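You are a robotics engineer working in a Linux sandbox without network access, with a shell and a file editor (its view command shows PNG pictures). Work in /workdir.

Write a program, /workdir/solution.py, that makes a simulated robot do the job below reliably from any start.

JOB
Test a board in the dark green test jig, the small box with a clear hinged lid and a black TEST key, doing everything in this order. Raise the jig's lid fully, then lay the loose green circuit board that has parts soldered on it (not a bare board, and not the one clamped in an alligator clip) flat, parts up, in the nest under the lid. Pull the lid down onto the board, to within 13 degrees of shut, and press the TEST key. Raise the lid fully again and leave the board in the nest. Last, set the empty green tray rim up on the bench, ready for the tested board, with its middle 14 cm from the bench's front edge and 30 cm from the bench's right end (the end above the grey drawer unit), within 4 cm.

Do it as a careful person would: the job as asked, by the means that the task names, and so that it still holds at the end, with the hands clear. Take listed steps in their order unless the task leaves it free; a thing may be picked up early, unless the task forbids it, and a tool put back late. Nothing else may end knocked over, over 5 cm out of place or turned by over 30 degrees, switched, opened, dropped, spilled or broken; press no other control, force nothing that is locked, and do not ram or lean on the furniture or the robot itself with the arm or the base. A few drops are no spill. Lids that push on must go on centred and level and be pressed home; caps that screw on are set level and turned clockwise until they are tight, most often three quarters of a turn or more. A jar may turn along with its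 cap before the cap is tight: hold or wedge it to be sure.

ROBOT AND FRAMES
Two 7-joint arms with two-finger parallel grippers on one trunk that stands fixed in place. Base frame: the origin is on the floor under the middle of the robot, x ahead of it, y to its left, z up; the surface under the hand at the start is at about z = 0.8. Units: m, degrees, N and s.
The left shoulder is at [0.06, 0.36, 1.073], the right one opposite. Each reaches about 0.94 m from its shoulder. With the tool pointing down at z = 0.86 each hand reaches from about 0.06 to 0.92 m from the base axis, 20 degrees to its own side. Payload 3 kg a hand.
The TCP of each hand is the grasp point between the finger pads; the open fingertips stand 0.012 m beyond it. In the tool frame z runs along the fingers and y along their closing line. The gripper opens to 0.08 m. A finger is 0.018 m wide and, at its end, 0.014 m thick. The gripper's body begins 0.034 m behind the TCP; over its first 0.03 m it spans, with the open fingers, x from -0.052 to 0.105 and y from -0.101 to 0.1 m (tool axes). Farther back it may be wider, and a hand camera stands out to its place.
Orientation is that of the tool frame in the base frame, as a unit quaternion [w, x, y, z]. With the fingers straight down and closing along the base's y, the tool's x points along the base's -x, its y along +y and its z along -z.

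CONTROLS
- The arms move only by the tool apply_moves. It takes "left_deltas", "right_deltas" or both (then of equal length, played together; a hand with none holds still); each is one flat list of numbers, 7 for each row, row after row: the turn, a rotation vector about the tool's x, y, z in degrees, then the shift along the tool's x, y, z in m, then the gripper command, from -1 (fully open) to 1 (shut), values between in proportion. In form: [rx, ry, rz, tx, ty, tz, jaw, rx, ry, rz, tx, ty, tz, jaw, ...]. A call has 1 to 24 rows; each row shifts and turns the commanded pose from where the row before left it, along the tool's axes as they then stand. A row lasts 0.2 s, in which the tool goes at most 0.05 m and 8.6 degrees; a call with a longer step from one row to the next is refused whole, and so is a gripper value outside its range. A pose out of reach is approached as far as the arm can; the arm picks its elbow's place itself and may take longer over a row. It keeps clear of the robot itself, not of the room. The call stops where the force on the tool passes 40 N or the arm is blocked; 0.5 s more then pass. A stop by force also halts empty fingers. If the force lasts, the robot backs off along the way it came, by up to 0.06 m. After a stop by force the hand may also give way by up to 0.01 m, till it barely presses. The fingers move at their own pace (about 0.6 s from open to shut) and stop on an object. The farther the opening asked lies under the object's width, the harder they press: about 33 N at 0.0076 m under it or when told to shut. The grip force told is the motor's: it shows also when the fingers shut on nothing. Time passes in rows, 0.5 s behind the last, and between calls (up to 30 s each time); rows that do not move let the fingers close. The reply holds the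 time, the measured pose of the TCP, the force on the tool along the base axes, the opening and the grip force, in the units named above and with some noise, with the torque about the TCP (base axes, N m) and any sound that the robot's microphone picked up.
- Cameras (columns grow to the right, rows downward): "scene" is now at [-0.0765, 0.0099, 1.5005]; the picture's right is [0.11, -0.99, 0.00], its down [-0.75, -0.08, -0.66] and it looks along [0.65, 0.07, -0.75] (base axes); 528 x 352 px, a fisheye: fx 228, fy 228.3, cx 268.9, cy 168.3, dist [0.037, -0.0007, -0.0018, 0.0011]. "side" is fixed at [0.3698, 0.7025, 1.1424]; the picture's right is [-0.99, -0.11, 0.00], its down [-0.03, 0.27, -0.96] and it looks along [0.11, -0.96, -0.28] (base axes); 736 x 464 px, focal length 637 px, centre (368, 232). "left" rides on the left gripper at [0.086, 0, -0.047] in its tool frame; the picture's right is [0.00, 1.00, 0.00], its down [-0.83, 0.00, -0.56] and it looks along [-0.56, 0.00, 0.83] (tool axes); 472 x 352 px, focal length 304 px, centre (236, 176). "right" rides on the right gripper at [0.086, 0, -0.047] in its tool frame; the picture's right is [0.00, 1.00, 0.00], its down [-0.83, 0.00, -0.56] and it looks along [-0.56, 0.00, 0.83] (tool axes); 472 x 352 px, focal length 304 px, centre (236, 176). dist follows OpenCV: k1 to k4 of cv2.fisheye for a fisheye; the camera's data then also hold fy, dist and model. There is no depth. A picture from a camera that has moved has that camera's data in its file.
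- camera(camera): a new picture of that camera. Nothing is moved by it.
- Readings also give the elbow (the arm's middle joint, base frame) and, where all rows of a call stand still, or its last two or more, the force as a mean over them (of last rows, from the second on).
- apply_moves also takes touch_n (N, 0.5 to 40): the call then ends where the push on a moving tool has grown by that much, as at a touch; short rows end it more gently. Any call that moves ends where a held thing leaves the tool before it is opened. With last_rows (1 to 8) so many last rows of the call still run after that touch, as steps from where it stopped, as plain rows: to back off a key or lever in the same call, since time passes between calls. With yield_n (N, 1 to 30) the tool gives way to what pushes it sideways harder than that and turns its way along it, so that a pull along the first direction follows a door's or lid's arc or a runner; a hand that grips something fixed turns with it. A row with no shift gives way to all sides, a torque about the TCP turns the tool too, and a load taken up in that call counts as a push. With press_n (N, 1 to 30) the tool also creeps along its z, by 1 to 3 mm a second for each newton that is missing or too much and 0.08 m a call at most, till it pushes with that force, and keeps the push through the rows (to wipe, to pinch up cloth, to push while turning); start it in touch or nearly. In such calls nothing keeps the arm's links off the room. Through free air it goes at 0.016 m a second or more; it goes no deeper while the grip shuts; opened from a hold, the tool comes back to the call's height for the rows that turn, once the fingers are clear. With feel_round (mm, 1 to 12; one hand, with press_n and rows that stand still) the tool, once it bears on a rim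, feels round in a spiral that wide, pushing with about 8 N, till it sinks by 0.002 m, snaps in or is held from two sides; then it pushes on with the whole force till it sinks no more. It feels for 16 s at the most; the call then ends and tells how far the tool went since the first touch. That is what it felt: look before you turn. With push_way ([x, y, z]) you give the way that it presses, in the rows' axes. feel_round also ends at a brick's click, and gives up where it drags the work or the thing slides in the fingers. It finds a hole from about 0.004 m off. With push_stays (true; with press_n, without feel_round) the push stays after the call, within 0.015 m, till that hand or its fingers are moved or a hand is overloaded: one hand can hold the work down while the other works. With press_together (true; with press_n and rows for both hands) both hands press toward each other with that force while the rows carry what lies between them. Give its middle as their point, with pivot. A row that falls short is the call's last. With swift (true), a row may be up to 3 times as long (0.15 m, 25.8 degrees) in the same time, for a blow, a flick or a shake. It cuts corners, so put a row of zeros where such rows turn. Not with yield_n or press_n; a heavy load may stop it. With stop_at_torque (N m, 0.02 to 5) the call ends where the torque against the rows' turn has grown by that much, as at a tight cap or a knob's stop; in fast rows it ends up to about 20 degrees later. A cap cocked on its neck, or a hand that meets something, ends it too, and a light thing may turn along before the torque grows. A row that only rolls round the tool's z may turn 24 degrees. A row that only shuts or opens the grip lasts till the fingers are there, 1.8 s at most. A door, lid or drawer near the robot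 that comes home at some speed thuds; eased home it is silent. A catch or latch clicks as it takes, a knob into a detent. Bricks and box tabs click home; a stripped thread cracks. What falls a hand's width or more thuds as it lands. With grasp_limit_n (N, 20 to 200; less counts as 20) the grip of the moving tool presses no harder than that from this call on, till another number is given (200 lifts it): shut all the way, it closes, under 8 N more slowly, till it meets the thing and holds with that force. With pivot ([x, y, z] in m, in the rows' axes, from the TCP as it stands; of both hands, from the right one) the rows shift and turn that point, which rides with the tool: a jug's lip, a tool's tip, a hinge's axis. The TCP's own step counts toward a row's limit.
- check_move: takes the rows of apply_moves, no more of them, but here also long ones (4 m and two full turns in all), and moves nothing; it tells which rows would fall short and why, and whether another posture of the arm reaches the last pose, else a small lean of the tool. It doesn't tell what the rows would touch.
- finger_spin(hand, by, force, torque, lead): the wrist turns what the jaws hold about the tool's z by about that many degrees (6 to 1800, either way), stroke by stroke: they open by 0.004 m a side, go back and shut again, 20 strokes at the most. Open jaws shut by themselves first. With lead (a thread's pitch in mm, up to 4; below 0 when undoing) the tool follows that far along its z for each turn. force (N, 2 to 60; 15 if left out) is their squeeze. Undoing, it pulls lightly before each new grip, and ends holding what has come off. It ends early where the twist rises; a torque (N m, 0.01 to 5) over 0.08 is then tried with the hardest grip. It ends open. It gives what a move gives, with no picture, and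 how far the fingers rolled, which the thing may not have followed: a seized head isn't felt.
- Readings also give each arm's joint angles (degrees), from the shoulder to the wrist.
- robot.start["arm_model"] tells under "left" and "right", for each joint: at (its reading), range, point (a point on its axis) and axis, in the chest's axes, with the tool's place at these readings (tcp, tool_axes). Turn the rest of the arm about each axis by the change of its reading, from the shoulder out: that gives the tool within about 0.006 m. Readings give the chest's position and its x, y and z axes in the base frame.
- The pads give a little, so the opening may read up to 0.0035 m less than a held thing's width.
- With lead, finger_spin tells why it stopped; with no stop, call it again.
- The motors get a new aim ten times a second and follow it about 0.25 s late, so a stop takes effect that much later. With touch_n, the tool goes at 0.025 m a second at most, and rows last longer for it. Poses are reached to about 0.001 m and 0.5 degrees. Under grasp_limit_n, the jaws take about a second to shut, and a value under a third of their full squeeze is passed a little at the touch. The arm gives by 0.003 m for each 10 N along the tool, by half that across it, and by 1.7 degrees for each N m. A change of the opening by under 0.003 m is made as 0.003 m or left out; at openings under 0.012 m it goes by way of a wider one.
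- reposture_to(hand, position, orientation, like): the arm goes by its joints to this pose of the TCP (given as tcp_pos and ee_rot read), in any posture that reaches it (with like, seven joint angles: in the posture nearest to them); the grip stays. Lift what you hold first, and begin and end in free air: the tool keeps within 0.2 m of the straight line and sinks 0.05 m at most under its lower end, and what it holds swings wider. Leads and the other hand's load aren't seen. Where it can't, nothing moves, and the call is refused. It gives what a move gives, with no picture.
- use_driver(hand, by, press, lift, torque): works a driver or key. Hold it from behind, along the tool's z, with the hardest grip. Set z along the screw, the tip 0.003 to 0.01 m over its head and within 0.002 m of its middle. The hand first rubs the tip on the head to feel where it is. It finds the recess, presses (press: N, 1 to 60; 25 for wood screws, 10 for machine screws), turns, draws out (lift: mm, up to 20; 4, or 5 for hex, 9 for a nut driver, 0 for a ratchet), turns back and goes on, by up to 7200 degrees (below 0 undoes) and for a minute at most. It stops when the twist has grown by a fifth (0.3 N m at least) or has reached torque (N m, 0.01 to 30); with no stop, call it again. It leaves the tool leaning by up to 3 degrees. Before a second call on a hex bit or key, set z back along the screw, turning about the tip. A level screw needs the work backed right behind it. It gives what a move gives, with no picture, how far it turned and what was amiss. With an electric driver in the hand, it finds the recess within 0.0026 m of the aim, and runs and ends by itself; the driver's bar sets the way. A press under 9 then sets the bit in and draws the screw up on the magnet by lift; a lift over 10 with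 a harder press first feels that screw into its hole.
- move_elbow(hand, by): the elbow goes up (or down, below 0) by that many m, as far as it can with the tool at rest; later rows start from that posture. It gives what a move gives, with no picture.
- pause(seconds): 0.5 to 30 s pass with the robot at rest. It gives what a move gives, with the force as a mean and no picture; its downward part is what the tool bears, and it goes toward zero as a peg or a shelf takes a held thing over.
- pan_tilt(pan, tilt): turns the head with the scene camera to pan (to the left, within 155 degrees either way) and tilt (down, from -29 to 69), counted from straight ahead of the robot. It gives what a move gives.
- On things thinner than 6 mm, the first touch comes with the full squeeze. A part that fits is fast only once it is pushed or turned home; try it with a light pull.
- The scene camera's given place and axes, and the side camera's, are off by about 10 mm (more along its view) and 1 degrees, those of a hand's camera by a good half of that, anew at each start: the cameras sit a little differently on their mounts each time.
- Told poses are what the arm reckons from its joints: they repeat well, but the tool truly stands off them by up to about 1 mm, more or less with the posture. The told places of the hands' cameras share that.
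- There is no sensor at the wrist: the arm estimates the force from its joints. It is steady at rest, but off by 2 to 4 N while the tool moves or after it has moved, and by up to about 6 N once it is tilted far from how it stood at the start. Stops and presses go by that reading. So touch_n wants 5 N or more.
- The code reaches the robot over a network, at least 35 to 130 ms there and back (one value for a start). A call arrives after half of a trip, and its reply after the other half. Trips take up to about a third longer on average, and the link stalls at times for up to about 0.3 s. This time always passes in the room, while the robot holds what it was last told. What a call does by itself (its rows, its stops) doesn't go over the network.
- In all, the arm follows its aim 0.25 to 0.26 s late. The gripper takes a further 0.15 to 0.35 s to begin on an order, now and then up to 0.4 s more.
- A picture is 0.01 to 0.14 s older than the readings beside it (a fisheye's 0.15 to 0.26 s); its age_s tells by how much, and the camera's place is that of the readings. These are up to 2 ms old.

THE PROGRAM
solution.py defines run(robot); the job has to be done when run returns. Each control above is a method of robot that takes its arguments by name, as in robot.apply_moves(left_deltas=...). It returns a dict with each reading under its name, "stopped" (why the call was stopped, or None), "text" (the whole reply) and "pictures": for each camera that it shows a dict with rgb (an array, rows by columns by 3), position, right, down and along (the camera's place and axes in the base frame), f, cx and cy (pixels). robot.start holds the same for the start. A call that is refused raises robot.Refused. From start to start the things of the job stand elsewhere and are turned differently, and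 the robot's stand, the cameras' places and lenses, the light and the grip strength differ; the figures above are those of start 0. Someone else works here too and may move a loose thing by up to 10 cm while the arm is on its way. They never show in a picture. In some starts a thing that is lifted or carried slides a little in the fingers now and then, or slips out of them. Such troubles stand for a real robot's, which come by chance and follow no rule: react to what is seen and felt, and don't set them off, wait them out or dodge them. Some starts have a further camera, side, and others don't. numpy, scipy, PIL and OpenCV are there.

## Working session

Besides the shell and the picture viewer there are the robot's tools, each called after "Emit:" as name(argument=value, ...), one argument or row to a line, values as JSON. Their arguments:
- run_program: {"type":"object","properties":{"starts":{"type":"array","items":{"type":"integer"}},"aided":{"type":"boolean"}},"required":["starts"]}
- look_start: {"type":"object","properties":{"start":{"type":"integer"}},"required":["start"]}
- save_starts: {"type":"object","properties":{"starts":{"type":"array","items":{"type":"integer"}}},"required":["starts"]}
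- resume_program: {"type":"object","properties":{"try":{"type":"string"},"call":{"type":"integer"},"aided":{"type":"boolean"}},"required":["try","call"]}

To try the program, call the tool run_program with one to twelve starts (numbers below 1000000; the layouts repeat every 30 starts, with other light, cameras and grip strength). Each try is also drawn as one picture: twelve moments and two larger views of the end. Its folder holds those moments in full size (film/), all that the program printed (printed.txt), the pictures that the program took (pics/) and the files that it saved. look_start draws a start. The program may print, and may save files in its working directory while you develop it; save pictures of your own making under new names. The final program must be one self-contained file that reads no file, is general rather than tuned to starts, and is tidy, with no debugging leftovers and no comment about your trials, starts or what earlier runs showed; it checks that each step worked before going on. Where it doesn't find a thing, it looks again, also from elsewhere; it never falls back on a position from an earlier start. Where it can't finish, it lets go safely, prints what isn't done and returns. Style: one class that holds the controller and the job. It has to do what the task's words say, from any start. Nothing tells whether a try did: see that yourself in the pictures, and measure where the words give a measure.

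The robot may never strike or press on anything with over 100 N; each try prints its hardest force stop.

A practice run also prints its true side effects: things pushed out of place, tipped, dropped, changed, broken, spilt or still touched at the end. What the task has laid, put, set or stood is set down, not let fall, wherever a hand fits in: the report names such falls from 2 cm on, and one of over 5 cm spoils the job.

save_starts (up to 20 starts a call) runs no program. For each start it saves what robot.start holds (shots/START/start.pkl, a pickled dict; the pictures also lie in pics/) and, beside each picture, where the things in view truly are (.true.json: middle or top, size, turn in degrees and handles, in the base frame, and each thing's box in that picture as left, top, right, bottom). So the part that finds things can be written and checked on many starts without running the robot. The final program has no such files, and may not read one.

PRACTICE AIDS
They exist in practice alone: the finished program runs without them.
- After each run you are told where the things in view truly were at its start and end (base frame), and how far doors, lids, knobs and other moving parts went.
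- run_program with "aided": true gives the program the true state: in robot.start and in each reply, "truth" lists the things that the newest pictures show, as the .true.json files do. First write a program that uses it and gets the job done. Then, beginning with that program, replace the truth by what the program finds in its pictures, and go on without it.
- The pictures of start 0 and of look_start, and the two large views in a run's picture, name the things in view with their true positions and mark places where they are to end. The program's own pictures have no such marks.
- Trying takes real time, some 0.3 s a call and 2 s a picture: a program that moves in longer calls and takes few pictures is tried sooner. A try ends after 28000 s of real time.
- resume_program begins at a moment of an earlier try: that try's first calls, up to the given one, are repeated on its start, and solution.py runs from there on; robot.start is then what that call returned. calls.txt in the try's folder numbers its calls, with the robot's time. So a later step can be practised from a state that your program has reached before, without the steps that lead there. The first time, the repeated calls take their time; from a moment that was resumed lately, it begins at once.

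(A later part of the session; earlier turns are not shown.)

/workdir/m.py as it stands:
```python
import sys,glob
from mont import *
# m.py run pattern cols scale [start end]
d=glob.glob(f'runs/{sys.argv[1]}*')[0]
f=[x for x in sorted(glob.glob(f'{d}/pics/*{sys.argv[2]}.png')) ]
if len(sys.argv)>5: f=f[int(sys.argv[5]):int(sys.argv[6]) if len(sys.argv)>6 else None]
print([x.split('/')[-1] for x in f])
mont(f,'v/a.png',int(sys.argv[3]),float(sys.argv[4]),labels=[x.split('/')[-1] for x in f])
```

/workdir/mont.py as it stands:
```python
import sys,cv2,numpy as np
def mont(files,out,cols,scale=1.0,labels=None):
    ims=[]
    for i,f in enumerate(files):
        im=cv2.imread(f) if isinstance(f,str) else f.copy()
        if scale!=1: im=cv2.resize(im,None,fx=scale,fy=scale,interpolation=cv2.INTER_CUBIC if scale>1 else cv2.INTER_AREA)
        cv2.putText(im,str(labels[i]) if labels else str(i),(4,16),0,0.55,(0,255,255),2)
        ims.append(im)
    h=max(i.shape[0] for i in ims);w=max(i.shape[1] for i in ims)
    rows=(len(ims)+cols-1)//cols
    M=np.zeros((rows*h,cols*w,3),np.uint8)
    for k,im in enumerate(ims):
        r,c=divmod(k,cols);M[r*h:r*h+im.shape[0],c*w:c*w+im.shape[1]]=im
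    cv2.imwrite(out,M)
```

```bash
cd /workdir; cut -c1-190 runs/006*/printed.txt; python3 m.py 006 right 4 1 1
```

```text
right at [ 0.5893 -0.0601  0.899 ] err [-0.7 -0.1 -0.6] 0.04 F [1.5, 2.0, 1.3] open 0.04 0.1 q [17.9, 19.8, 10.0, 125.6, -50.5, 18.8, 72.7]
   lid {'name': 'test jig lid', 'centre': [0.645, -0.06, 0.851], 'handles': [[0.608, -0.06, 0.854]], 'moves': 'turns', 'axis': [0.0, 1.0, 0.0], 'pivot': [0.682, -0.06, 0.851], 'now': -0.0, '
right at [ 0.6006 -0.0598  0.8603] err [0.6 0.2 0.7] 0.13 F [-0.6, 1.3, 3.3] open 0.04 0.1 q [20.4, 26.0, 6.2, 122.1, -56.1, 16.0, 77.8]
right at [ 0.6006 -0.0603  0.8603] err [ 0.6 -0.3  0.7] 0.18 F [0.4, 2.6, 4.1] open 0.024 15.2 q [20.4, 26.0, 6.1, 122.1, -56.3, 15.8, 78.1]
   lid {'name': 'test jig lid', 'centre': [0.645, -0.06, 0.851], 'handles': [[0.608, -0.06, 0.854]], 'moves': 'turns', 'axis': [0.0, 1.0, 0.0], 'pivot': [0.682, -0.06, 0.851], 'now': -0.0, '
right at [ 0.605  -0.0601  0.8828] err [-0.5 -0.1 -2.2] 0.33 F [2.3, 0.3, -2.6] open 0.024 15.5 q [18.2, 23.5, 8.9, 122.4, -51.2, 18.2, 72.7]
   lid {'name': 'test jig lid', 'centre': [0.647, -0.06, 0.862], 'handles': [[0.613, -0.06, 0.876]], 'moves': 'turns', 'axis': [0.0, 1.0, 0.0], 'pivot': [0.682, -0.06, 0.851], 'now': 17.4, '
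right at [ 0.6197 -0.06    0.9075] err [0.2 0.  0.4] 0.36 F [0.5, 1.7, -2.6] open 0.024 16.3 q [15.8, 22.2, 11.4, 120.8, -46.4, 20.3, 66.7]
   lid {'name': 'test jig lid', 'centre': [0.654, -0.06, 0.874], 'handles': [[0.627, -0.06, 0.9]], 'moves': 'turns', 'axis': [-0.01, 1.0, 0.0], 'pivot': [0.682, -0.059, 0.851], 'now': 39.1, 
right at [ 0.6399 -0.0598  0.9236] err [-0.2  0.2  0.6] 0.26 F [-0.1, -0.8, -1.0] open 0.024 15.9 q [14.4, 22.8, 12.8, 117.5, -43.1, 22.8, 62.6]
   lid {'name': 'test jig lid', 'centre': [0.663, -0.06, 0.882], 'handles': [[0.647, -0.06, 0.915]], 'moves': 'turns', 'axis': [0.0, 1.0, 0.0], 'pivot': [0.682, -0.06, 0.851], 'now': 58.3, '
right at [ 0.664  -0.0598  0.9323] err [-0.9  0.2  1.4] 0.44 F [-0.2, 0.9, 3.5] open 0.0238 14.1 q [13.6, 24.8, 13.2, 113.2, -41.2, 24.5, 59.8]
   lid {'name': 'test jig lid', 'centre': [0.675, -0.06, 0.887], 'handles': [[0.67, -0.06, 0.923]], 'moves': 'turns', 'axis': [0.0, 1.0, 0.0], 'pivot': [0.683, -0.06, 0.851], 'now': 77.4, 's
right at [ 0.6911 -0.06    0.9325] err [0.1 0.  2.6] 0.29 F [-0.3, -0.9, 9.1] open 0.024 15.5 q [12.3, 28.4, 14.2, 107.5, -38.4, 26.7, 55.4]
   lid {'name': 'test jig lid', 'centre': [0.688, -0.06, 0.887], 'handles': [[0.696, -0.06, 0.923]], 'moves': 'turns', 'axis': [0.0, 1.0, 0.0], 'pivot': [0.683, -0.06, 0.85], 'now': 98.0, 's
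right at [ 0.6917 -0.0602  0.9315] err [ 0.7 -0.2  1.6] 0.44 F [1.1, -1.0, 10.4] open 0.0397 0.0 q [12.8, 28.4, 13.4, 107.8, -39.5, 25.8, 56.6]
right at [ 0.6708 -0.0597  0.9644] err [-0.2  0.3 -5.5] 0.13 F [0.1, 1.5, -0.4] open 0.0799 0.1 q [11.8, 22.6, 15.5, 111.7, -36.4, 28.2, 54.7]
   lid {'name': 'test jig lid', 'centre': [0.689, -0.06, 0.887], 'handles': [[0.697, -0.06, 0.923]], 'moves': 'turns', 'axis': [0.0, 1.0, 0.0], 'pivot': [0.683, -0.06, 0.851], 'now': 98.8, '
[ 0.62101345 -0.06        0.95949143]
right at [ 0.6212 -0.06    0.9604] err [0.2 0.  0.9] 0.35 F [1.4, 0.0, -0.6] open 0.0799 0.1 q [4.6, 24.0, 25.9, 105.5, -12.3, 53.5, 35.7]
   lid {'name': 'test jig lid', 'centre': [0.689, -0.06, 0.887], 'handles': [[0.697, -0.06, 0.923]], 'moves': 'turns', 'axis': [0.0, 1.0, 0.0], 'pivot': [0.683, -0.06, 0.851], 'now': 98.8, '
[ 0.64896894 -0.06        0.9180436 ]
right at [ 0.6488 -0.0605  0.9183] err [-0.2 -0.5  0.3] 0.45 F [-0.8, 1.9, 0.5] open 0.0799 0.1 q [6.2, 31.5, 23.5, 100.3, -14.9, 51.8, 36.3]
   lid {'name': 'test jig lid', 'centre': [0.689, -0.06, 0.887], 'handles': [[0.697, -0.06, 0.923]], 'moves': 'turns', 'axis': [0.0, 1.0, 0.0], 'pivot': [0.683, -0.06, 0.851], 'now': 98.8, '
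[ 0.66070981 -0.06        0.93407062]
right at [ 0.6605 -0.0606  0.9335] err [-0.2 -0.6 -0.6] 0.32 F [1.9, 0.1, -1.5] open 0.0799 0.0 q [6.4, 39.8, 24.5, 82.6, -9.5, 73.3, 31.5]
   lid {'name': 'test jig lid', 'centre': [0.689, -0.06, 0.887], 'handles': [[0.697, -0.06, 0.923]], 'moves': 'turns', 'axis': [0.0, 1.0, 0.0], 'pivot': [0.683, -0.06, 0.851], 'now': 98.8, '
[ 0.63650759 -0.06        0.90936798]
right at [ 0.6369 -0.0595  0.9094] err [0.4 0.5 0. ] 0.32 F [2.9, -2.3, 0.5] open 0.0799 0.0 q [11.3, 25.5, 17.2, 113.8, -27.1, 30.9, 48.0]
   lid {'name': 'test jig lid', 'centre': [0.689, -0.06, 0.887], 'handles': [[0.697, -0.06, 0.923]], 'moves': 'turns', 'axis': [0.0, 1.0, 0.0], 'pivot': [0.683, -0.06, 0.851], 'now': 98.8, '
[ 0.62981984 -0.05008103  0.92407421]
right at [ 0.6298 -0.0503  0.924 ] err [-0.  -0.2 -0.1] 0.45 F [4.0, 1.1, -0.7] open 0.0799 0.0 q [16.6, 25.5, 14.7, 108.2, -23.2, 43.8, 76.5]
   lid {'name': 'test jig lid', 'centre': [0.689, -0.06, 0.887], 'handles': [[0.697, -0.06, 0.923]], 'moves': 'turns', 'axis': [0.0, 1.0, 0.0], 'pivot': [0.683, -0.06, 0.851], 'now': 98.8, '
['002_right.png', '006_right.png', '008_right.png', '010_right.png', '012_right.png', '015_right.png', '017_right.png', '020_right.png', '023_right.png', '025_right.png', '027_right.png', '029_right.png', '032_right.png']
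```

View /workdir/v/a.png

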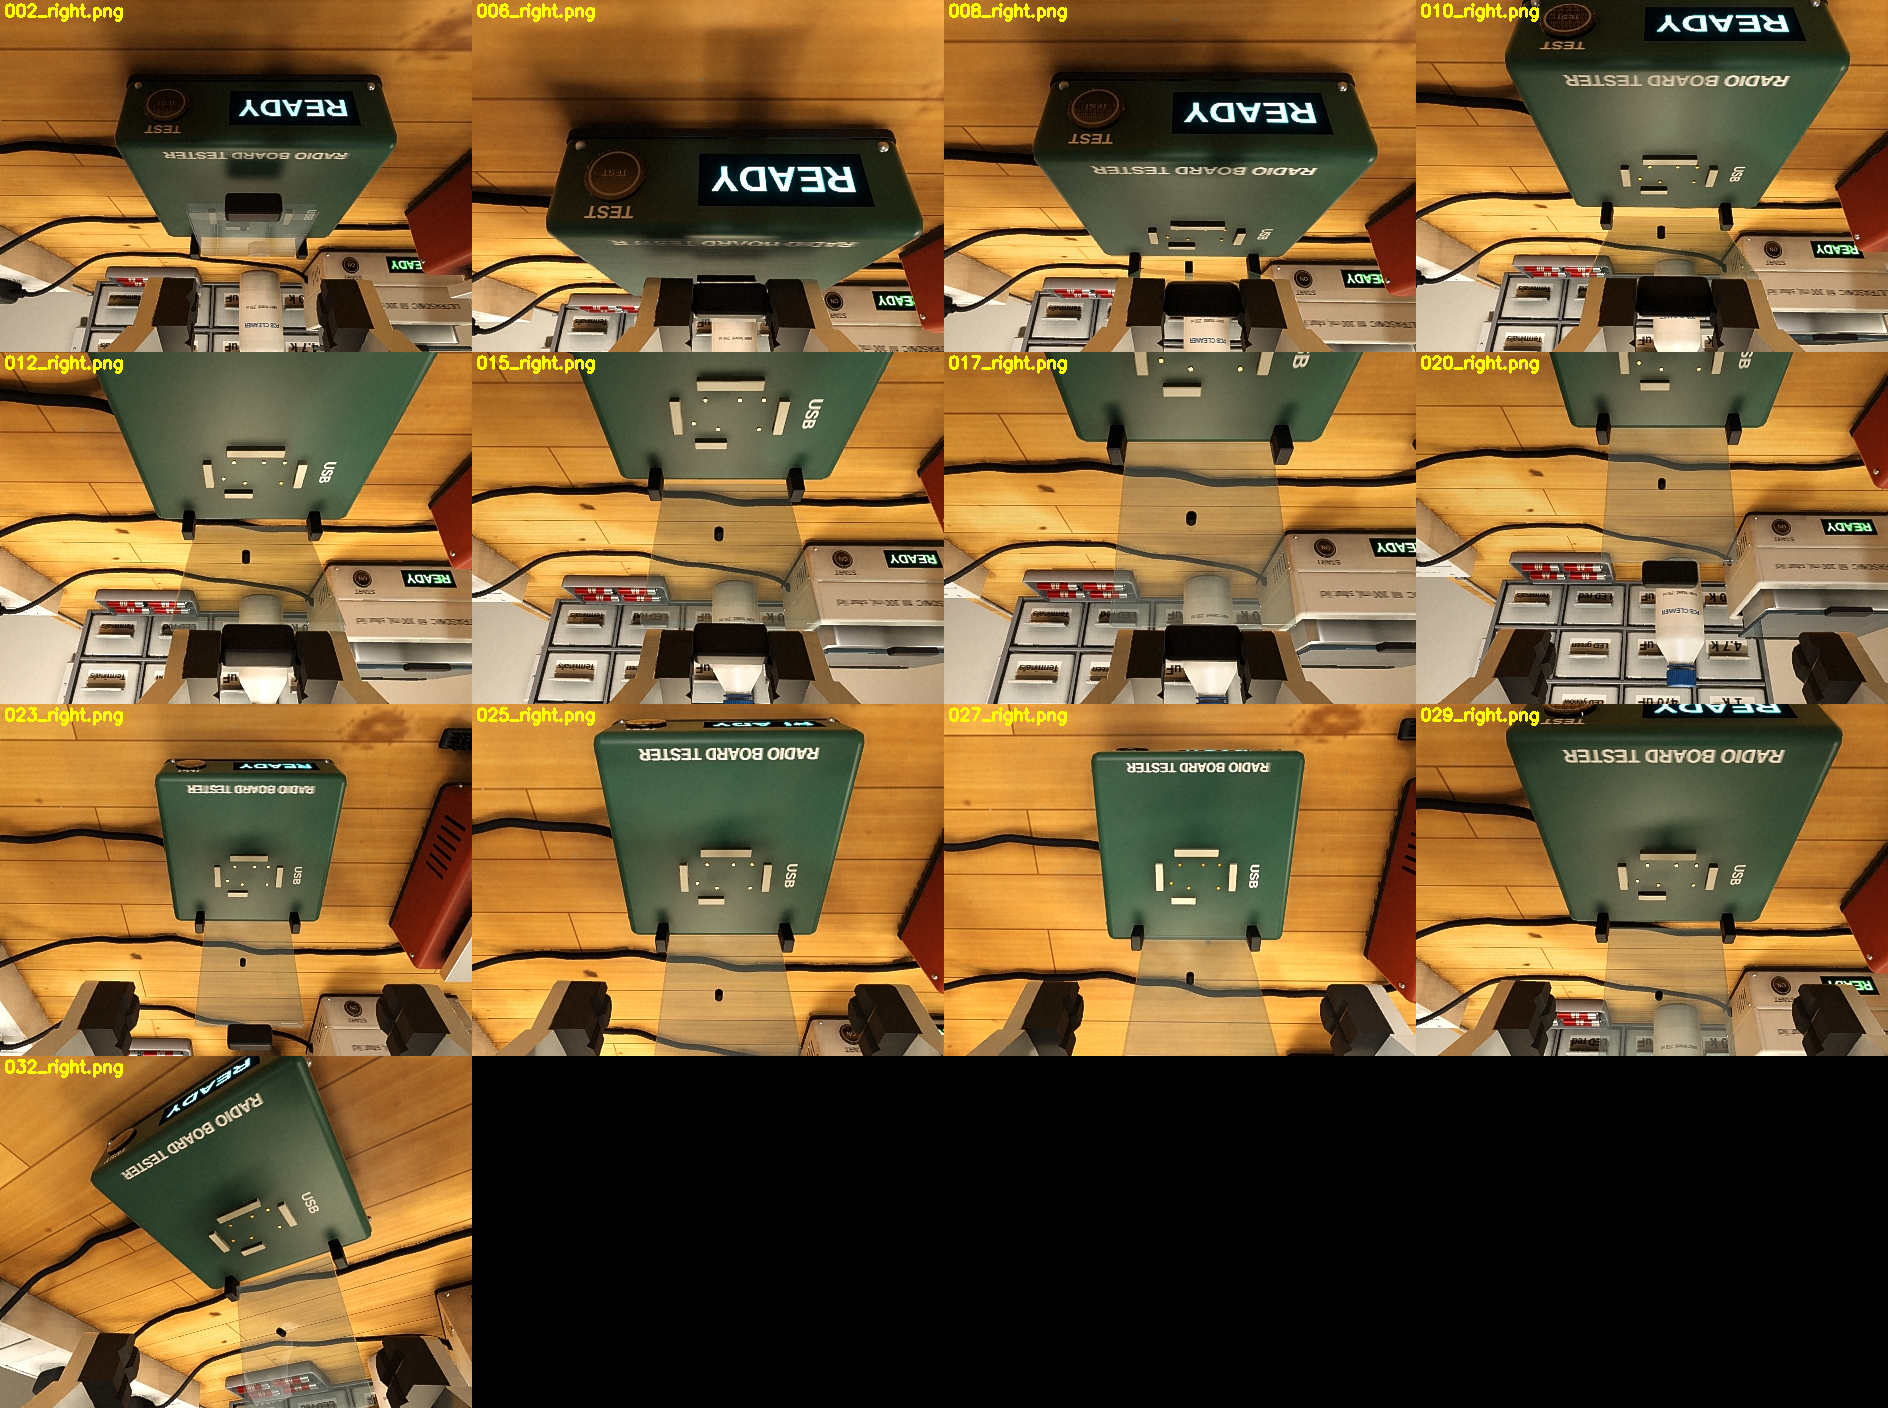

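```bash
cd /workdir; python3 -c "
from mont import *
def crop(f,x0,y0,w,h,s,g=1):
    im=cv2.imread(f)[y0:y0+h,x0:x0+w]
    im=(255*(im/255.)**g).astype(np.uint8)
    return cv2.resize(im,None,fx=s,fy=s,interpolation=cv2.INTER_CUBIC)
mont([crop('runs/006_start2/pics/025_right.png',0,262,160,90,5,0.5),crop('runs/006_start2/pics/029_right.png',170,125,160,90,5),crop('runs/004_start1/pics/017_left.png',160,105,160,90,5,0.6),crop('runs/006_start2/pics/015_right.png',170,10,160,90,5)],'v/a.png',2)
"
```

```text
(no output)
```

View /workdir/v/a.png

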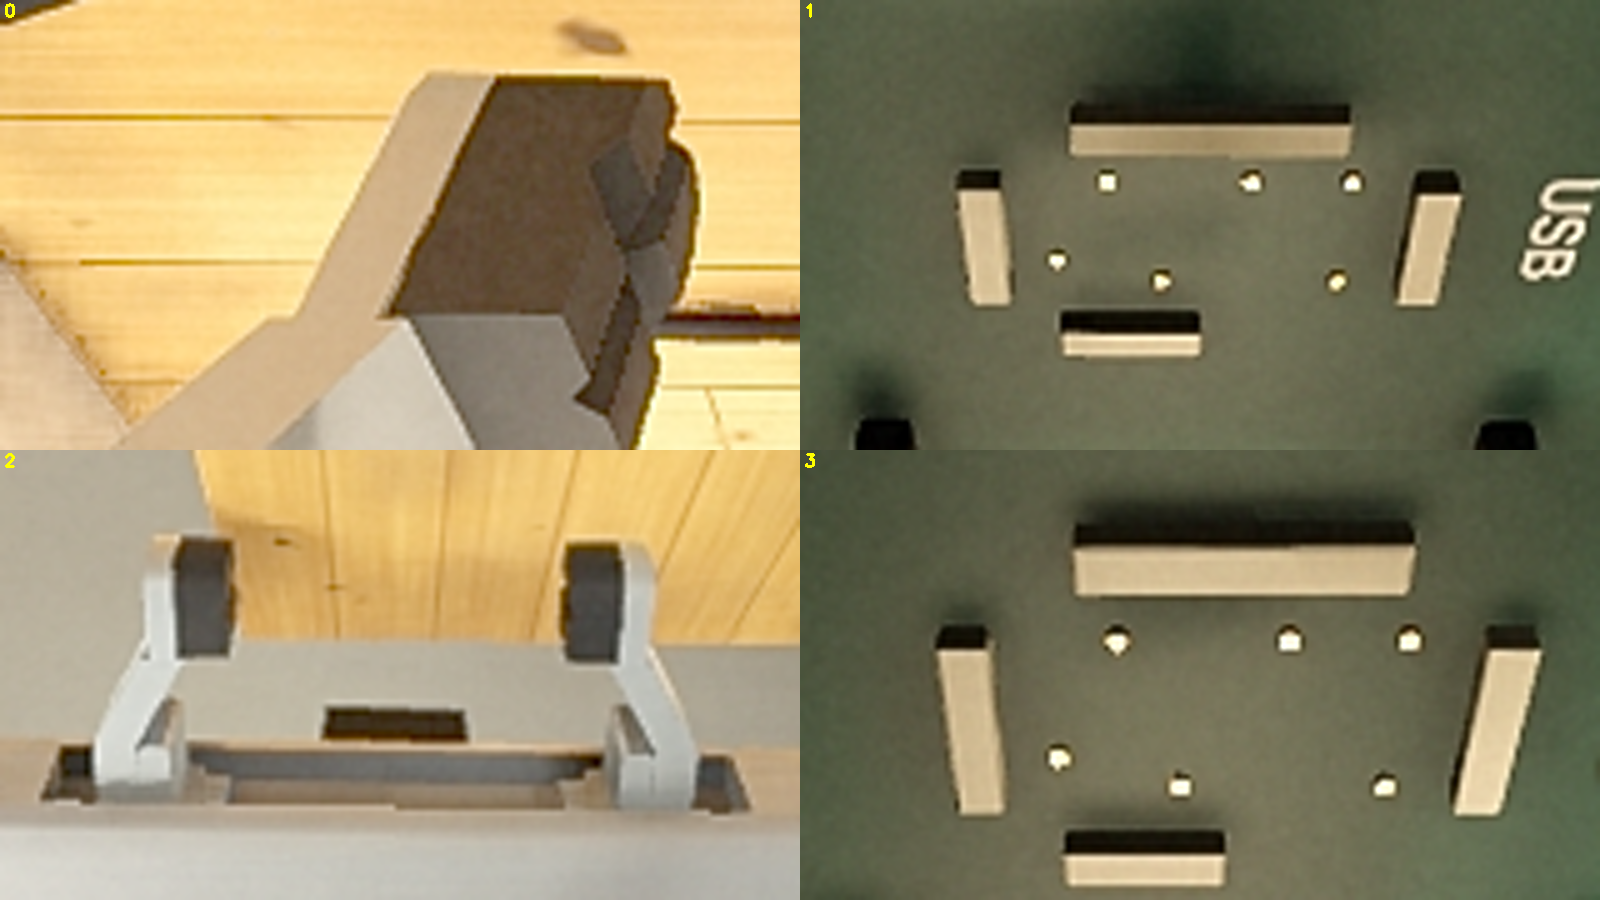

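```bash
cd /workdir; cat > base.py <<'EOF'
import numpy as np, cv2
from scipy.spatial.transform import Rotation as Rot, Slerp
np.set_printoptions(precision=4,suppress=True,linewidth=200)
DOWN=np.array([[-1.,0,0],[0,1,0],[0,0,-1]])
Z=np.array([0,0,1.])
def rz(a): return Rot.from_euler('z',a,degrees=True).as_matrix()
def ry(a): return Rot.from_euler('y',a,degrees=True).as_matrix()
def rx(a): return Rot.from_euler('x',a,degrees=True).as_matrix()
def jaw(w): return float(np.clip(1-2*w/0.08,-1,1))
class B:
    def __init__(s,robot):
        s.r=robot; s.last=robot.start; s.st=dict(robot.start)
        s.jaw={h:jaw(s.st[h+'_opening']) for h in ('left','right')}
        s.truth={}
        s.upd(robot.start)
        s.cmd={h:s.pose(h) for h in ('left','right')}
    def upd(s,rep):
        s.last=rep; s.st.update(rep)
        for t in rep.get('truth',[]) or []:
            if isinstance(t,dict): s.truth[t['name']]=t
        return rep
    def cam(s,h): return s.upd(s.r.camera(camera=h))
    def pose(s,h):
        q=s.st[h+'_ee_rot']
        return np.array(s.st[h+'_tcp_pos']),Rot.from_quat([q[1],q[2],q[3],q[0]]).as_matrix()
    def rows(s,h,way,step=0.045,turn=8.0):
        p,R=s.cmd[h]; out=[]
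        for w in way:
            p1,R1=np.array(w[0],float),w[1]
            j=jaw(w[2]) if len(w)>2 and w[2] is not None else s.jaw[h]
            rv=Rot.from_matrix(R.T@R1).as_rotvec()
            n=max(1,int(np.ceil(max(np.linalg.norm(p1-p)/step,np.degrees(np.linalg.norm(rv))/turn))))
            d=(p1-p)/n; dR=Rot.from_rotvec(rv/n).as_matrix()
            for i in range(n):
                out.append(list(np.degrees(rv/n))+list(R.T@d)+[j]); R=R@dR
            p=p1; s.jaw[h]=j
        s.cmd[h]=(p,R)
        return out
    def go(s,h,way,step=0.045,turn=8.0,tag='',**kw):
        rows=s.rows(h,way,step,turn)
        for i in range(0,len(rows),24):
            rep=s.upd(s.r.apply_moves(**{h+'_deltas':[float(x) for r in rows[i:i+24] for x in r]},**kw))
            if rep['stopped']:
                print('STOP',rep['stopped']); s.cmd[h]=s.pose(h); break
        p,R=s.pose(h)
        extra=[l for l in rep['text'].split('\n') if l.split(':')[0] not in rep]
        print(tag,h[0],p,'err',np.round((p-way[-1][0])*1000,1),round(np.degrees(Rot.from_matrix(R.T@way[-1][1]).magnitude()),2),'F',s.st[h+'_ft_force'],'open',s.st[h+'_opening'],s.st[h+'_finger_force'],'q',np.round(s.st[h+'_joint angles']).astype(int),extra or '',rep.get('sound',''))
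        return rep
    def grip(s,h,w,**kw):
        return s.go(h,[(*s.cmd[h],w)],tag='grip',**kw)
    def look(s,h,target,dist,yaw,pitch):
        R=rz(yaw)@ry(-(55.8-pitch))@DOWN
        along=R@np.array([-0.562,0,0.827])
        p=np.array(target)-dist*along-R@np.array([0.086,0,-0.047])
        return p,R
EOF
cat base.py > solution.py; cat >> solution.py <<'EOF'
def run(robot):
    b=B(robot)
    T=lambda n:b.truth[n]
    def rep(h,*names):
        b.cam(h)
        for n in names:
            t=T(n); print('   ',n,{k:v for k,v in t.items() if k in('centre','top','now','yaw','tilt','foot_top_z')})
    LID,BRD,NEST='test jig lid','finished circuit board','test jig nest'
    RL=ry(-25)@DOWN
    grip=np.array([-0.004,0,0.008])
    def at(a): return np.array(T(LID)['pivot'])+ry(a)@np.array([-0.0765-0.001*a/100,0,0.003])-RL@grip
    def swing(a0,a1):
        up=np.array([-0.01,0,0.03])
        b.go('right',[(at(a0)+up,RL,0.04)])
        b.go('right',[(at(a0),RL)],step=0.01)
        b.grip('right',0.021)
        b.go('right',[(at(a),RL) for a in np.linspace(a0,a1,21)[1:]],tag='arc')
        rep('right',LID,BRD)
        b.grip('right',0.04)
        b.go('right',[(at(a1)+up,RL)],step=0.02)
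        rep('right',LID,BRD)
    swing(0,100)
    b.go('right',[((0.5,-0.3,1.0),DOWN)])
    c=np.array(T(BRD)['centre']); c[2]=0.803
    b.go('left',[b.look('left',c,0.2,0,60)]); rep('left',BRD)
    R=rz(90)@ry(20)@DOWN
    tip=np.array([-0.009,0,0.012])
    p=c+rz(90)@np.array([0.004,0,0])-R@tip
    b.go('left',[(p+0.12*Z,R,0.04),(p+0.03*Z,R)]); rep('left',BRD)
    b.go('left',[(p+0.006*Z,R)]); rep('left',BRD)
    b.go('left',[(p-0.004*Z,R)],step=0.002,touch_n=5,tag='touch')
    b.go('left',[(b.cmd['left'][0]+0.0012*Z,R)])
    b.grip('left',0.0); rep('left',BRD)
    p=b.cmd['left'][0]
    b.go('left',[(p+0.012*Z,R)],step=0.005); rep('left',BRD)
    q=p+[-0.13,0,0]
    b.go('left',[(q+0.012*Z,R)],step=0.02); rep('left',BRD)
    q=q+[0,-0.07,0]
    b.go('left',[(q+0.012*Z,R),(q+0.002*Z,R)],step=0.02)
    b.go('left',[(q-0.008*Z,R)],step=0.002,touch_n=5,tag='touch')
    b.grip('left',0.04)
    b.go('left',[(q+0.05*Z,R)]); rep('left',BRD)
    b.go('left',[((0.45,0.35,1.1),DOWN)])
    c=np.array(T(BRD)['centre']); c[2]=0.8
    b.go('right',[b.look('right',c,0.16,0,60)]); rep('right',BRD)
    R=ry(-13)@DOWN
    tip=np.array([0.009,0,0.012])
    p=c+[-0.005,0,0]-R@tip
    b.go('right',[(p+0.03*Z,R,0.05),(p+0.006*Z,R)]); rep('right',BRD)
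    b.go('right',[(p-0.004*Z,R)],step=0.002,touch_n=5,tag='touch')
    b.go('right',[(b.cmd['right'][0]+0.0012*Z,R)])
    b.grip('right',0.0); rep('right',BRD)
    p=b.cmd['right'][0]
    N=np.array(T(NEST)['top'])
    q=p+N-c
    b.go('right',[(p+0.047*Z,R)],step=0.02); rep('right',BRD)
    b.go('right',[([p[0],q[1],p[2]+0.047],R),(q+0.006*Z,R)],step=0.03); rep('right',BRD,NEST)
    b.go('right',[(q-0.004*Z,R)],step=0.002,touch_n=5,tag='touch'); rep('right',BRD,NEST)
    b.grip('right',0.045); rep('right',BRD,NEST)
    b.go('right',[(q+[-0.005,0,0.04],R)],step=0.02); rep('right',BRD,NEST)
    b.go('right',[b.look('right',N,0.16,0,70)]); rep('right',BRD,NEST)
    b.go('right',[(b.cmd['right'][0]+0.03*Z,RL)])
    swing(99,2)
    K=np.array(T('test key')['handles'][0])
    print(K)
    R=ry(-12)@DOWN
    b.go('right',[b.look('right',K,0.16,0,45)]); rep('right',BRD,'test key')
    p=K-R@np.array([-0.009,0,0.012])
    b.go('right',[(p+[-0.02,0,0.05],R,0.0),(p+[-0.01,0,0],R)]); rep('right','test key')
    b.go('right',[(p+[0.005,0,0],R)],step=0.002,touch_n=6,tag='press'); rep('right','test key',NEST)
    b.go('right',[(p+[-0.02,0,0],R),(p+[-0.02,0,0.05],R)]); rep('right','test key',NEST)
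    b.upd(robot.pause(seconds=3)); rep('right','test key',NEST)
    swing(0,100)
    b.go('right',[b.look('right',K,0.2,0,45)]); rep('right',BRD,'test key')
EOF
```

```text
(no output)
```

Emit:
run_program(
  starts=[0],
  aided=true,
)

```text
start 0: the program ran to its end; ended at 97 s after 80 calls; force stops 2, the hardest at 40 N; side effects: none; picture: runs/007_start0/film.png
truly, at the start (base frame, m): test jig lid middle [0.645, -0.16, 0.851], turned to -0.0 degrees (shut 0.0, open 100.0); finished circuit board middle [0.64, 0.15, 0.805], turned -90.0 degrees; test jig nest top [0.646, -0.16, 0.841], turned -90.0 degrees; test key middle [0.58, -0.195, 0.822], slid to -0.0 (shut 0.0, open 0.002); green pass tray middle [0.465, -0.118, 0.807], turned -78.0 degrees; workbench middle [0.75, 0.35, 0.4], turned -90.0 degrees; alligator clip lever middle [0.676, 0.238, 0.863], turned to -0.1 degrees (shut 0.0, open 22.0); reflow hot plate middle [0.66, 0.03, 0.836], turned -90.0 degrees; alligator clip middle [0.684, 0.238, 0.86], turned to 0.0 degrees (shut 0.0, open 90.0); board test jig cord middle [0.635, -0.314, 0.818]; hot plate switch middle [0.592, -0.008, 0.83], turned to -12.0 degrees (shut -12.0, open 12.0); board test jig plug middle [0.635, -0.438, 0.838], turned -180.0 degrees; board test jig middle [0.635, -0.16, 0.827], turned -90.0 degrees; helping hands bar middle [0.706, 0.298, 0.867], turned to 0.0 degrees (shut 0.0, open 35.0); antistatic brush middle [0.568, 0.035, 0.808], turned -90.0 degrees; soldering iron middle [0.627, 0.409, 0.939], turned 4.0 degrees
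truly, at the end (base frame, m): test jig lid middle [0.693, -0.159, 0.887], turned to 100.0 degrees (shut 0.0, open 100.0); finished circuit board middle [0.502, -0.034, 0.802], turned -86.0 degrees; test jig nest top [0.65, -0.159, 0.841], turned -90.0 degrees; test key middle [0.584, -0.194, 0.822], slid to -0.0 (shut 0.0, open 0.002); green pass tray middle [0.465, -0.118, 0.807], turned -78.0 degrees; workbench middle [0.75, 0.35, 0.4], turned -90.0 degrees; board test jig middle [0.639, -0.159, 0.827], turned -90.0 degrees; board test jig cord middle [0.637, -0.314, 0.818]; hot plate switch middle [0.592, -0.008, 0.83], turned to -12.0 degrees (shut -12.0, open 12.0); soldering iron middle [0.627, 0.409, 0.939], turned 4.0 degrees; antistatic brush middle [0.568, 0.035, 0.808], turned -90.0 degrees; reflow hot plate cord middle [0.75, -0.197, 0.81]; reflow hot plate middle [0.66, 0.03, 0.836], turned -90.0 degrees; board test jig plug middle [0.635, -0.438, 0.838], turned 180.0 degrees; iron rest middle [0.657, 0.452, 0.899], turned -90.0 degrees; reflow hot plate plug middle [0.745, -0.438, 0.838], turned 180.0 degrees
truly, parts that move: test jig lid turns from 0 (shut) to 100 (open) degrees: -0 at the start, -0 to 100 on the way, 100 at the end; test key slides from 0 (shut) to 2 (open) mm: -0 at the start, -0 to 1.5 on the way, -0 at the end; alligator clip lever turns from 0 (shut) to 22 (open) degrees: -0.1 at the start, -0.1 to -0.1 on the way, -0.1 at the end; alligator clip turns from 0 (shut) to 90 (open) degrees: 0 at the start, 0 to 0 on the way, 0 at the end; hot plate switch turns from -12 (shut) to 12 (open) degrees: -12 at the start, -12 to -12 on the way, -12 at the end; helping hands bar turns from 0 (shut) to 35 (open) degrees: 0 at the start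, 0 to 0 on the way, 0 at the end; cleaner start key slides from 0 (shut) to 2 (open) mm: -0 at the start, -0 to -0 on the way, -0 at the end; cleaner lid turns from 0 (shut) to 105 (open) degrees: -0 at the start, -0 to -0 on the way, -0 at the end
err [ 0.   0.9 -0.4] 0.28 F [3.3, -1.8, -1.6] open 0.0398 0.1 q [  4   9  14 139 -14  23  30]  
    finished circuit board {'centre': [0.502, -0.034, 0.802], 'yaw': -86.0, 'tilt': 0, 'foot_top_z': [0.8, 0.804]}
    test key {'centre': [0.581, -0.196, 0.822], 'now': -0.0}
 r [ 0.5582 -0.196   0.8314] err [ 0.5  0.  -0.5] 0.26 F [2.3, -1.8, 0.5] open 0.0 25.3 q [  7  20   9 138 -29  12  42]  
    test key {'centre': [0.581, -0.196, 0.822], 'now': -0.0}
press r [ 0.5718 -0.1959  0.8313] err [-0.9  0.1 -0.6] 0.31 F [-1.8, -3.0, 1.4] open 0.0 25.6 q [  6  21   9 136 -28  14  40]  
    test key {'centre': [0.585, -0.197, 0.822], 'now': 0.0015}
    test jig nest {'top': [0.649, -0.16, 0.841], 'yaw': -89.0}
 r [ 0.5475 -0.1953  0.8813] err [-0.2  0.7 -0.6] 0.26 F [-0.1, -1.2, -0.6] open 0.0 25.5 q [  3  11  14 142 -20  18  35]  
    test key {'centre': [0.584, -0.197, 0.822], 'now': -0.0}
    test jig nest {'top': [0.649, -0.16, 0.841], 'yaw': -89.0}
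    test key {'centre': [0.584, -0.197, 0.822], 'now': -0.0}
    test jig nest {'top': [0.649, -0.16, 0.841], 'yaw': -89.0}
 r [ 0.5915 -0.1585  0.8889] err [ 0.   0.5 -0.7] 0.13 F [0.7, -2.4, -0.4] open 0.04 0.0 q [ 18  16  -2 134 -50   9  65]  
 r [ 0.6016 -0.1584  0.8589] err [ 0.1  0.6 -0.7] 0.27 F [0.3, 0.0, 0.6] open 0.04 0.0 q [ 21  22  -6 131 -55   6  70]  
grip r [ 0.6016 -0.1591  0.8591] err [ 0.1 -0.1 -0.5] 0.27 F [0.2, -0.7, -0.3] open 0.0239 10.1 q [ 21  22  -6 131 -55   6  70]  
arc r [ 0.6945 -0.1588  0.9319] err [ 0.1  0.2 -0.5] 0.31 F [-1.8, -4.7, 2.2] open 0.0239 10.4 q [  8  23   8 117 -32  19  44]  
    test jig lid {'centre': [0.692, -0.159, 0.887], 'now': 99.7}
    finished circuit board {'centre': [0.502, -0.034, 0.802], 'yaw': -86.0, 'tilt': 0, 'foot_top_z': [0.8, 0.804]}
grip r [ 0.6945 -0.1587  0.9319] err [ 0.1  0.3 -0.5] 0.21 F [-0.4, -2.9, 0.5] open 0.0398 0.1 q [  9  23   8 117 -32  19  44]  
 r [ 0.6855 -0.1585  0.9614] err [ 0.1  0.5 -1. ] 0.17 F [0.7, -1.0, -2.7] open 0.0398 0.0 q [  7  19  10 119 -29  21  41]  
    test jig lid {'centre': [0.693, -0.159, 0.887], 'now': 100.0}
    finished circuit board {'centre': [0.502, -0.034, 0.802], 'yaw': -86.0, 'tilt': 0, 'foot_top_z': [0.8, 0.804]}
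 r [ 0.5313 -0.1957  0.9328] err [ 0.4  0.3 -0.6] 0.37 F [0.7, -2.3, -0.2] open 0.0398 0.0 q [  2   1  17 144 -10  25  27]  
    finished circuit board {'centre': [0.502, -0.034, 0.802], 'yaw': -86.0, 'tilt': 0, 'foot_top_z': [0.8, 0.804]}
    test key {'centre': [0.584, -0.194, 0.822], 'now': -0.0}
```

```bash
cd /workdir; cut -c1-200 runs/007*/printed.txt
```

```text
 r [ 0.5895 -0.1604  0.8895] err [ 1.  -0.4 -0.1] 0.13 F [1.6, -2.0, 0.3] open 0.04 0.1 q [ 16  16   1 135 -52   9  66]  
 r [ 0.5986 -0.1604  0.859 ] err [ 0.1 -0.4 -0.6] 0.13 F [0.6, -2.6, -0.2] open 0.04 0.1 q [ 19  21  -4 131 -58   6  72]  
grip r [ 0.5986 -0.1601  0.8591] err [ 0.1 -0.1 -0.5] 0.07 F [0.2, -3.1, 0.1] open 0.0239 10.1 q [ 19  21  -4 131 -58   6  72]  
arc r [ 0.6916 -0.1605  0.9326] err [ 0.2 -0.5  0.2] 0.07 F [0.4, -2.8, -1.0] open 0.0239 10.0 q [  7  23  10 118 -33  19  45]  
    test jig lid {'centre': [0.689, -0.161, 0.887], 'now': 99.9}
    finished circuit board {'centre': [0.64, 0.15, 0.805], 'yaw': -90.0, 'tilt': 0, 'foot_top_z': [0.803, 0.807]}
grip r [ 0.6919 -0.1606  0.9326] err [ 0.5 -0.6  0.2] 0.04 F [1.7, -3.0, -0.6] open 0.0398 0.0 q [  7  23  10 118 -33  19  45]  
 r [ 0.6829 -0.1614  0.9622] err [ 0.5 -0.4 -0.2] 0.04 F [1.6, -2.5, -0.9] open 0.0398 0.1 q [  5  18  12 120 -30  21  42]  
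    test jig lid {'centre': [0.689, -0.161, 0.887], 'now': 100.0}
    finished circuit board {'centre': [0.64, 0.15, 0.805], 'yaw': -90.0, 'tilt': 0, 'foot_top_z': [0.803, 0.807]}
 r [ 0.5003 -0.2998  0.9995] err [ 0.3  0.2 -0.5] 0.32 F [1.3, -0.3, 0.1] open 0.0398 0.1 q [ -6 -13  14 144   4  48   4]  
 l [0.6224 0.1493 0.923 ] err [ 0.1 -0.7 -0. ] 0.3 F [2.6, 0.8, 0.2] open 0.08 0.1 q [ 17  21   4 112   0  51  20]  
    finished circuit board {'centre': [0.64, 0.15, 0.805], 'yaw': -90.0, 'tilt': 0, 'foot_top_z': [0.803, 0.807]}
 l [0.6406 0.1497 0.848 ] err [0.6 0.1 0.6] 0.04 F [0.6, 2.0, -0.5] open 0.04 0.1 q [ 17  29   0 115  34  35  79]  
    finished circuit board {'centre': [0.64, 0.15, 0.805], 'yaw': -90.0, 'tilt': 0, 'foot_top_z': [0.803, 0.807]}
 l [0.6405 0.1493 0.8234] err [ 0.5 -0.3  0. ] 0.12 F [0.6, 1.6, -0.1] open 0.04 0.1 q [ 17  32   1 114  36  33  77]  
    finished circuit board {'centre': [0.64, 0.15, 0.805], 'yaw': -90.0, 'tilt': 0, 'foot_top_z': [0.803, 0.807]}
STOP stopped in row 6 (left hand): the force on the tool changed by as much as was asked; the commanded pose now lies on the row's line, as far along as the tool got
touch l [0.6404 0.1494 0.818 ] err [ 0.4 -0.2  4.6] 0.04 F [-0.6, 1.7, -0.9] open 0.04 0.3 q [ 16  33   1 114  36  32  77]  
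 l [0.6402 0.1491 0.8189] err [-0.2 -0.3 -0.3] 0.04 F [-0.5, 0.7, -1.8] open 0.04 0.0 q [ 16  32   1 114  36  32  77]  
grip l [0.6401 0.1493 0.8194] err [-0.3 -0.1  0.2] 0.12 F [1.0, 1.5, 1.3] open 0.0021 32.9 q [ 16  32   1 114  36  32  77]  
    finished circuit board {'centre': [0.63, 0.152, 0.805], 'yaw': -93.0, 'tilt': 0, 'foot_top_z': [0.803, 0.807]}
 l [0.6407 0.1498 0.8308] err [ 0.3  0.4 -0.4] 0.04 F [0.2, 1.0, -1.0] open 0.0021 33.2 q [ 17  31   1 114  35  33  78]  
    finished circuit board {'centre': [0.631, 0.152, 0.816], 'yaw': -93.0, 'tilt': 1, 'foot_top_z': [0.814, 0.819]}
 l [0.5097 0.1498 0.8314] err [-0.7  0.4  0.2] 0.04 F [0.9, 0.9, 0.0] open 0.0021 33.0 q [ 17  17   7 139  46  22  71]  
    finished circuit board {'centre': [0.5, 0.152, 0.817], 'yaw': -92.0, 'tilt': 2, 'foot_top_z': [0.814, 0.819]}
STOP stopped in row 5 (left hand): the force on the tool passed its limit at 40 N (the readings are from after the stop); the commanded pose is now the measured one
 l [0.5102 0.0803 0.8235] err [-0.2  0.9  2.3] 1.01 F [0.1, -1.3, -0.7] open 0.0021 33.4 q [ 23  21   9 134  46  18  79]  
STOP stopped in row 4 (left hand): the force on the tool changed by as much as was asked; the commanded pose now lies on the row's line, as far along as the tool got
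touch l [0.5101 0.0797 0.8216] err [-0.3  0.3 10.4] 0.49 F [0.0, -0.8, -0.5] open 0.0021 33.0 q [ 23  22   9 134  46  19  79]  
grip l [0.5108 0.0798 0.8229] err [0.7 0.1 1.3] 0.71 F [0.6, -0.5, 2.2] open 0.04 0.1 q [ 23  22   9 134  45  20  79]  
 l [0.511  0.0797 0.869 ] err [ 0.6  0.3 -0.2] 0.98 F [1.2, 1.3, 0.7] open 0.04 0.1 q [ 25  15   6 135  39  26  86]  
    finished circuit board {'centre': [0.501, 0.081, 0.802], 'yaw': -91.0, 'tilt': 0, 'foot_top_z': [0.8, 0.804]}
 l [0.4556 0.3495 1.1006] err [ 5.6 -0.5  0.6] 1.06 F [3.7, 0.4, 0.3] open 0.04 0.1 q [ 13 -28 -10 142  -5  67   5]  
 r [0.5024 0.08   0.8835] err [-0.9 -1.  -1.9] 0.33 F [1.2, 0.0, -1.1] open 0.0398 0.0 q [ 21  31  26 108 -14  48  53]  
    finished circuit board {'centre': [0.501, 0.081, 0.802], 'yaw': -91.0, 'tilt': 0, 'foot_top_z': [0.8, 0.804]}
 r [0.5011 0.0807 0.8199] err [-1.  -0.3  0.2] 0.12 F [0.5, -1.1, -0.7] open 0.0499 0.0 q [ 33  33  12 115 -35  27  73]  
    finished circuit board {'centre': [0.501, 0.081, 0.802], 'yaw': -91.0, 'tilt': 0, 'foot_top_z': [0.8, 0.804]}
STOP stopped in row 5 (right hand): the force on the tool changed by as much as was asked; the commanded pose now lies on the row's line, as far along as the tool got
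touch r [0.5015 0.08   0.8137] err [-0.6 -1.   4. ] 0.14 F [-0.1, -0.5, 0.7] open 0.0499 0.1 q [ 33  34  12 115 -36  26  74]  
 r [0.5019 0.08   0.8149] err [0.4 0.  0. ] 0.14 F [0.0, 0.1, -0.2] open 0.0499 0.0 q [ 33  34  12 115 -36  26  74]  
grip r [0.5016 0.0801 0.8157] err [0.1 0.1 0.8] 0.18 F [-0.3, -0.5, 2.3] open 0.0062 32.7 q [ 33  33  12 115 -35  27  74]  
    finished circuit board {'centre': [0.502, 0.066, 0.802], 'yaw': -92.0, 'tilt': 2, 'foot_top_z': [0.8, 0.805]}
 r [0.5008 0.0803 0.8618] err [-0.7  0.3 -0.1] 0.14 F [1.0, -0.1, -1.3] open 0.0062 33.2 q [ 31  28  14 117 -32  31  70]  
    finished circuit board {'centre': [0.501, 0.066, 0.849], 'yaw': -92.0, 'tilt': 2, 'foot_top_z': [0.846, 0.851]}
STOP stopped in row 6 (right hand): the held thing left the tool; the commanded pose is now the measured one
 r [ 0.5012 -0.0538  0.8621] err [-146.3  108.2    0.2] 0.26 F [1.6, 0.2, -0.4] open 0.0 22.6 q [ 21  16  12 136 -32  20  61]  
    finished circuit board {'centre': [0.502, -0.034, 0.802], 'yaw': -86.0, 'tilt': 0, 'foot_top_z': [0.8, 0.804]}
    test jig nest {'top': [0.647, -0.161, 0.841], 'yaw': -90.0}
STOP stopped in row 9 (right hand): the force on the tool passed its limit at 40 N (the readings are from after the stop); the commanded pose is now the measured one
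touch r [ 0.5872 -0.1196  0.8539] err [-60.3  42.4   2. ] 0.12 F [-0.4, -1.2, 0.1] open 0.0 22.6 q [ 12  22  11 128 -28  20  47]  
    finished circuit board {'centre': [0.502, -0.034, 0.802], 'yaw': -86.0, 'tilt': 0, 'foot_top_z': [0.8, 0.804]}
    test jig nest {'top': [0.647, -0.161, 0.841], 'yaw': -90.0}
grip r [ 0.5871 -0.1195  0.8539] err [-0.1  0.1  0. ] 0.11 F [-0.4, -1.3, 0.1] open 0.0453 0.0 q [ 12  22  11 128 -28  20  47]  
    finished circuit board {'centre': [0.502, -0.034, 0.802], 'yaw': -86.0, 'tilt': 0, 'foot_top_z': [0.8, 0.804]}
    test jig nest {'top': [0.647, -0.161, 0.841], 'yaw': -90.0}
 r [ 0.6426 -0.1612  0.8951] err [ 0.1  0.8 -0.8] 0.18 F [1.3, 0.1, -0.8] open 0.0453 0.1 q [  5  22  14 122 -21  26  35]  
    finished circuit board {'centre': [0.502, -0.034, 0.802], 'yaw': -86.0, 'tilt': 0, 'foot_top_z': [0.8, 0.804]}
    test jig nest {'top': [0.647, -0.161, 0.841], 'yaw': -90.0}
 r [ 0.664  -0.1605  0.9241] err [-0.1  0.5 -0.6] 0.23 F [0.2, -1.1, -0.8] open 0.0453 0.2 q [ 1 33 19 93 -6 69 22]  
    finished circuit board {'centre': [0.502, -0.034, 0.802], 'yaw': -86.0, 'tilt': 0, 'foot_top_z': [0.8, 0.804]}
    test jig nest {'top': [0.647, -0.161, 0.841], 'yaw': -90.0}
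 r [ 0.6649 -0.1605  0.9543] err [ 0.8  0.5 -0.4] 0.33 F [2.7, -1.2, -1.2] open 0.0453 0.0 q [  8  16   9 123 -30  18  43]  
 r [ 0.6818 -0.161   0.9624] err [ 0.7  0.  -0.2] 0.33 F [0.0, -1.1, -0.1] open 0.0403 0.0 q [  7  18  10 120 -28  20  41]  
 r [ 0.6915 -0.1599  0.9324] err [ 0.4  1.1 -0.2] 0.33 F [-0.4, -0.3, 0.6] open 0.0403 0.1 q [  9  22   8 118 -31  18  43]  
grip r [ 0.6914 -0.1603  0.9324] err [ 0.3  0.7 -0.2] 0.33 F [0.5, -0.5, -0.2] open 0.0239 9.9 q [  9  22   8 118 -31  18  43]  
arc r [ 0.5996 -0.1605  0.8616] err [-0.   0.5 -0.6] 0.23 F [-1.4, -0.7, 1.4] open 0.0239 10.3 q [ 22  21  -7 132 -53   5  68]  
    test jig lid {'centre': [0.645, -0.161, 0.852], 'now': 1.7}
    finished circuit board {'centre': [0.502, -0.034, 0.802], 'yaw': -86.0, 'tilt': 0, 'foot_top_z': [0.8, 0.804]}
grip r [ 0.6    -0.1608  0.8617] err [ 0.4  0.2 -0.5] 0.23 F [1.6, -0.5, -1.7] open 0.0398 0.1 q [ 22  21  -7 132 -53   5  68]  
 r [ 0.5902 -0.1611  0.8919] err [ 0.6 -0.1 -0.3] 0.12 F [2.9, -2.0, -1.0] open 0.0398 0.0 q [ 20  15  -3 135 -48   8  63]  
    test jig lid {'centre': [0.645, -0.161, 0.851], 'now': -0.0}
    finished circuit board {'centre': [0.502, -0.034, 0.802], 'yaw': -86.0, 'tilt': 0, 'foot_top_z': [0.8, 0.804]}
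[ 0.579 -0.196  0.822]
 r [ 0.5592 -0.1951  0.9047] err [ 0.   0.9 -0.4] 0.28 F [3.3, -1.8, -1.6] open 0.0398 0.1 q [  4   9  14 139 -14  23  30]  
    finished circuit board {'centre': [0.502, -0.034, 0.802], 'yaw': -86.0, 'tilt': 0, 'foot_top_z': [0.8, 0.804]}
    test key {'centre': [0.581, -0.196, 0.822], 'now': -0.0}
 r [ 0.5582 -0.196   0.8314] err [ 0.5  0.  -0.5] 0.26 F [2.3, -1.8, 0.5] open 0.0 25.3 q [  7  20   9 138 -29  12  42]  
    test key {'centre': [0.581, -0.196, 0.822], 'now': -0.0}
press r [ 0.5718 -0.1959  0.8313] err [-0.9  0.1 -0.6] 0.31 F [-1.8, -3.0, 1.4] open 0.0 25.6 q [  6  21   9 136 -28  14  40]  
    test key {'centre': [0.585, -0.197, 0.822], 'now': 0.0015}
    test jig nest {'top': [0.649, -0.16, 0.841], 'yaw': -89.0}
 r [ 0.5475 -0.1953  0.8813] err [-0.2  0.7 -0.6] 0.26 F [-0.1, -1.2, -0.6] open 0.0 25.5 q [  3  11  14 142 -20  18  35]  
    test key {'centre': [0.584, -0.197, 0.822], 'now': -0.0}
    test jig nest {'top': [0.649, -0.16, 0.841], 'yaw': -89.0}
    test key {'centre': [0.584, -0.197, 0.822], 'now': -0.0}
    test jig nest {'top': [0.649, -0.16, 0.841], 'yaw': -89.0}
 r [ 0.5915 -0.1585  0.8889] err [ 0.   0.5 -0.7] 0.13 F [0.7, -2.4, -0.4] open 0.04 0.0 q [ 18  16  -2 134 -50   9  65]  
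 r [ 0.6016 -0.1584  0.8589] err [ 0.1  0.6 -0.7] 0.27 F [0.3, 0.0, 0.6] open 0.04 0.0 q [ 21  22  -6 131 -55   6  70]  
grip r [ 0.6016 -0.1591  0.8591] err [ 0.1 -0.1 -0.5] 0.27 F [0.2, -0.7, -0.3] open 0.0239 10.1 q [ 21  22  -6 131 -55   6  70]  
arc r [ 0.6945 -0.1588  0.9319] err [ 0.1  0.2 -0.5] 0.31 F [-1.8, -4.7, 2.2] open 0.0239 10.4 q [  8  23   8 117 -32  19  44]  
    test jig lid {'centre': [0.692, -0.159, 0.887], 'now': 99.7}
    finished circuit board {'centre': [0.502, -0.034, 0.802], 'yaw': -86.0, 'tilt': 0, 'foot_top_z': [0.8, 0.804]}
grip r [ 0.6945 -0.1587  0.9319] err [ 0.1  0.3 -0.5] 0.21 F [-0.4, -2.9, 0.5] open 0.0398 0.1 q [  9  23   8 117 -32  19  44]  
 r [ 0.6855 -0.1585  0.9614] err [ 0.1  0.5 -1. ] 0.17 F [0.7, -1.0, -2.7] open 0.0398 0.0 q [  7  19  10 119 -29  21  41]  
    test jig lid {'centre': [0.693, -0.159, 0.887], 'now': 100.0}
    finished circuit board {'centre': [0.502, -0.034, 0.802], 'yaw': -86.0, 'tilt': 0, 'foot_top_z': [0.8, 0.804]}
 r [ 0.5313 -0.1957  0.9328] err [ 0.4  0.3 -0.6] 0.37 F [0.7, -2.3, -0.2] open 0.0398 0.0 q [  2   1  17 144 -10  25  27]  
    finished circuit board {'centre': [0.502, -0.034, 0.802], 'yaw': -86.0, 'tilt': 0, 'foot_top_z': [0.8, 0.804]}
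    test key {'centre': [0.584, -0.194, 0.822], 'now': -0.0}
```

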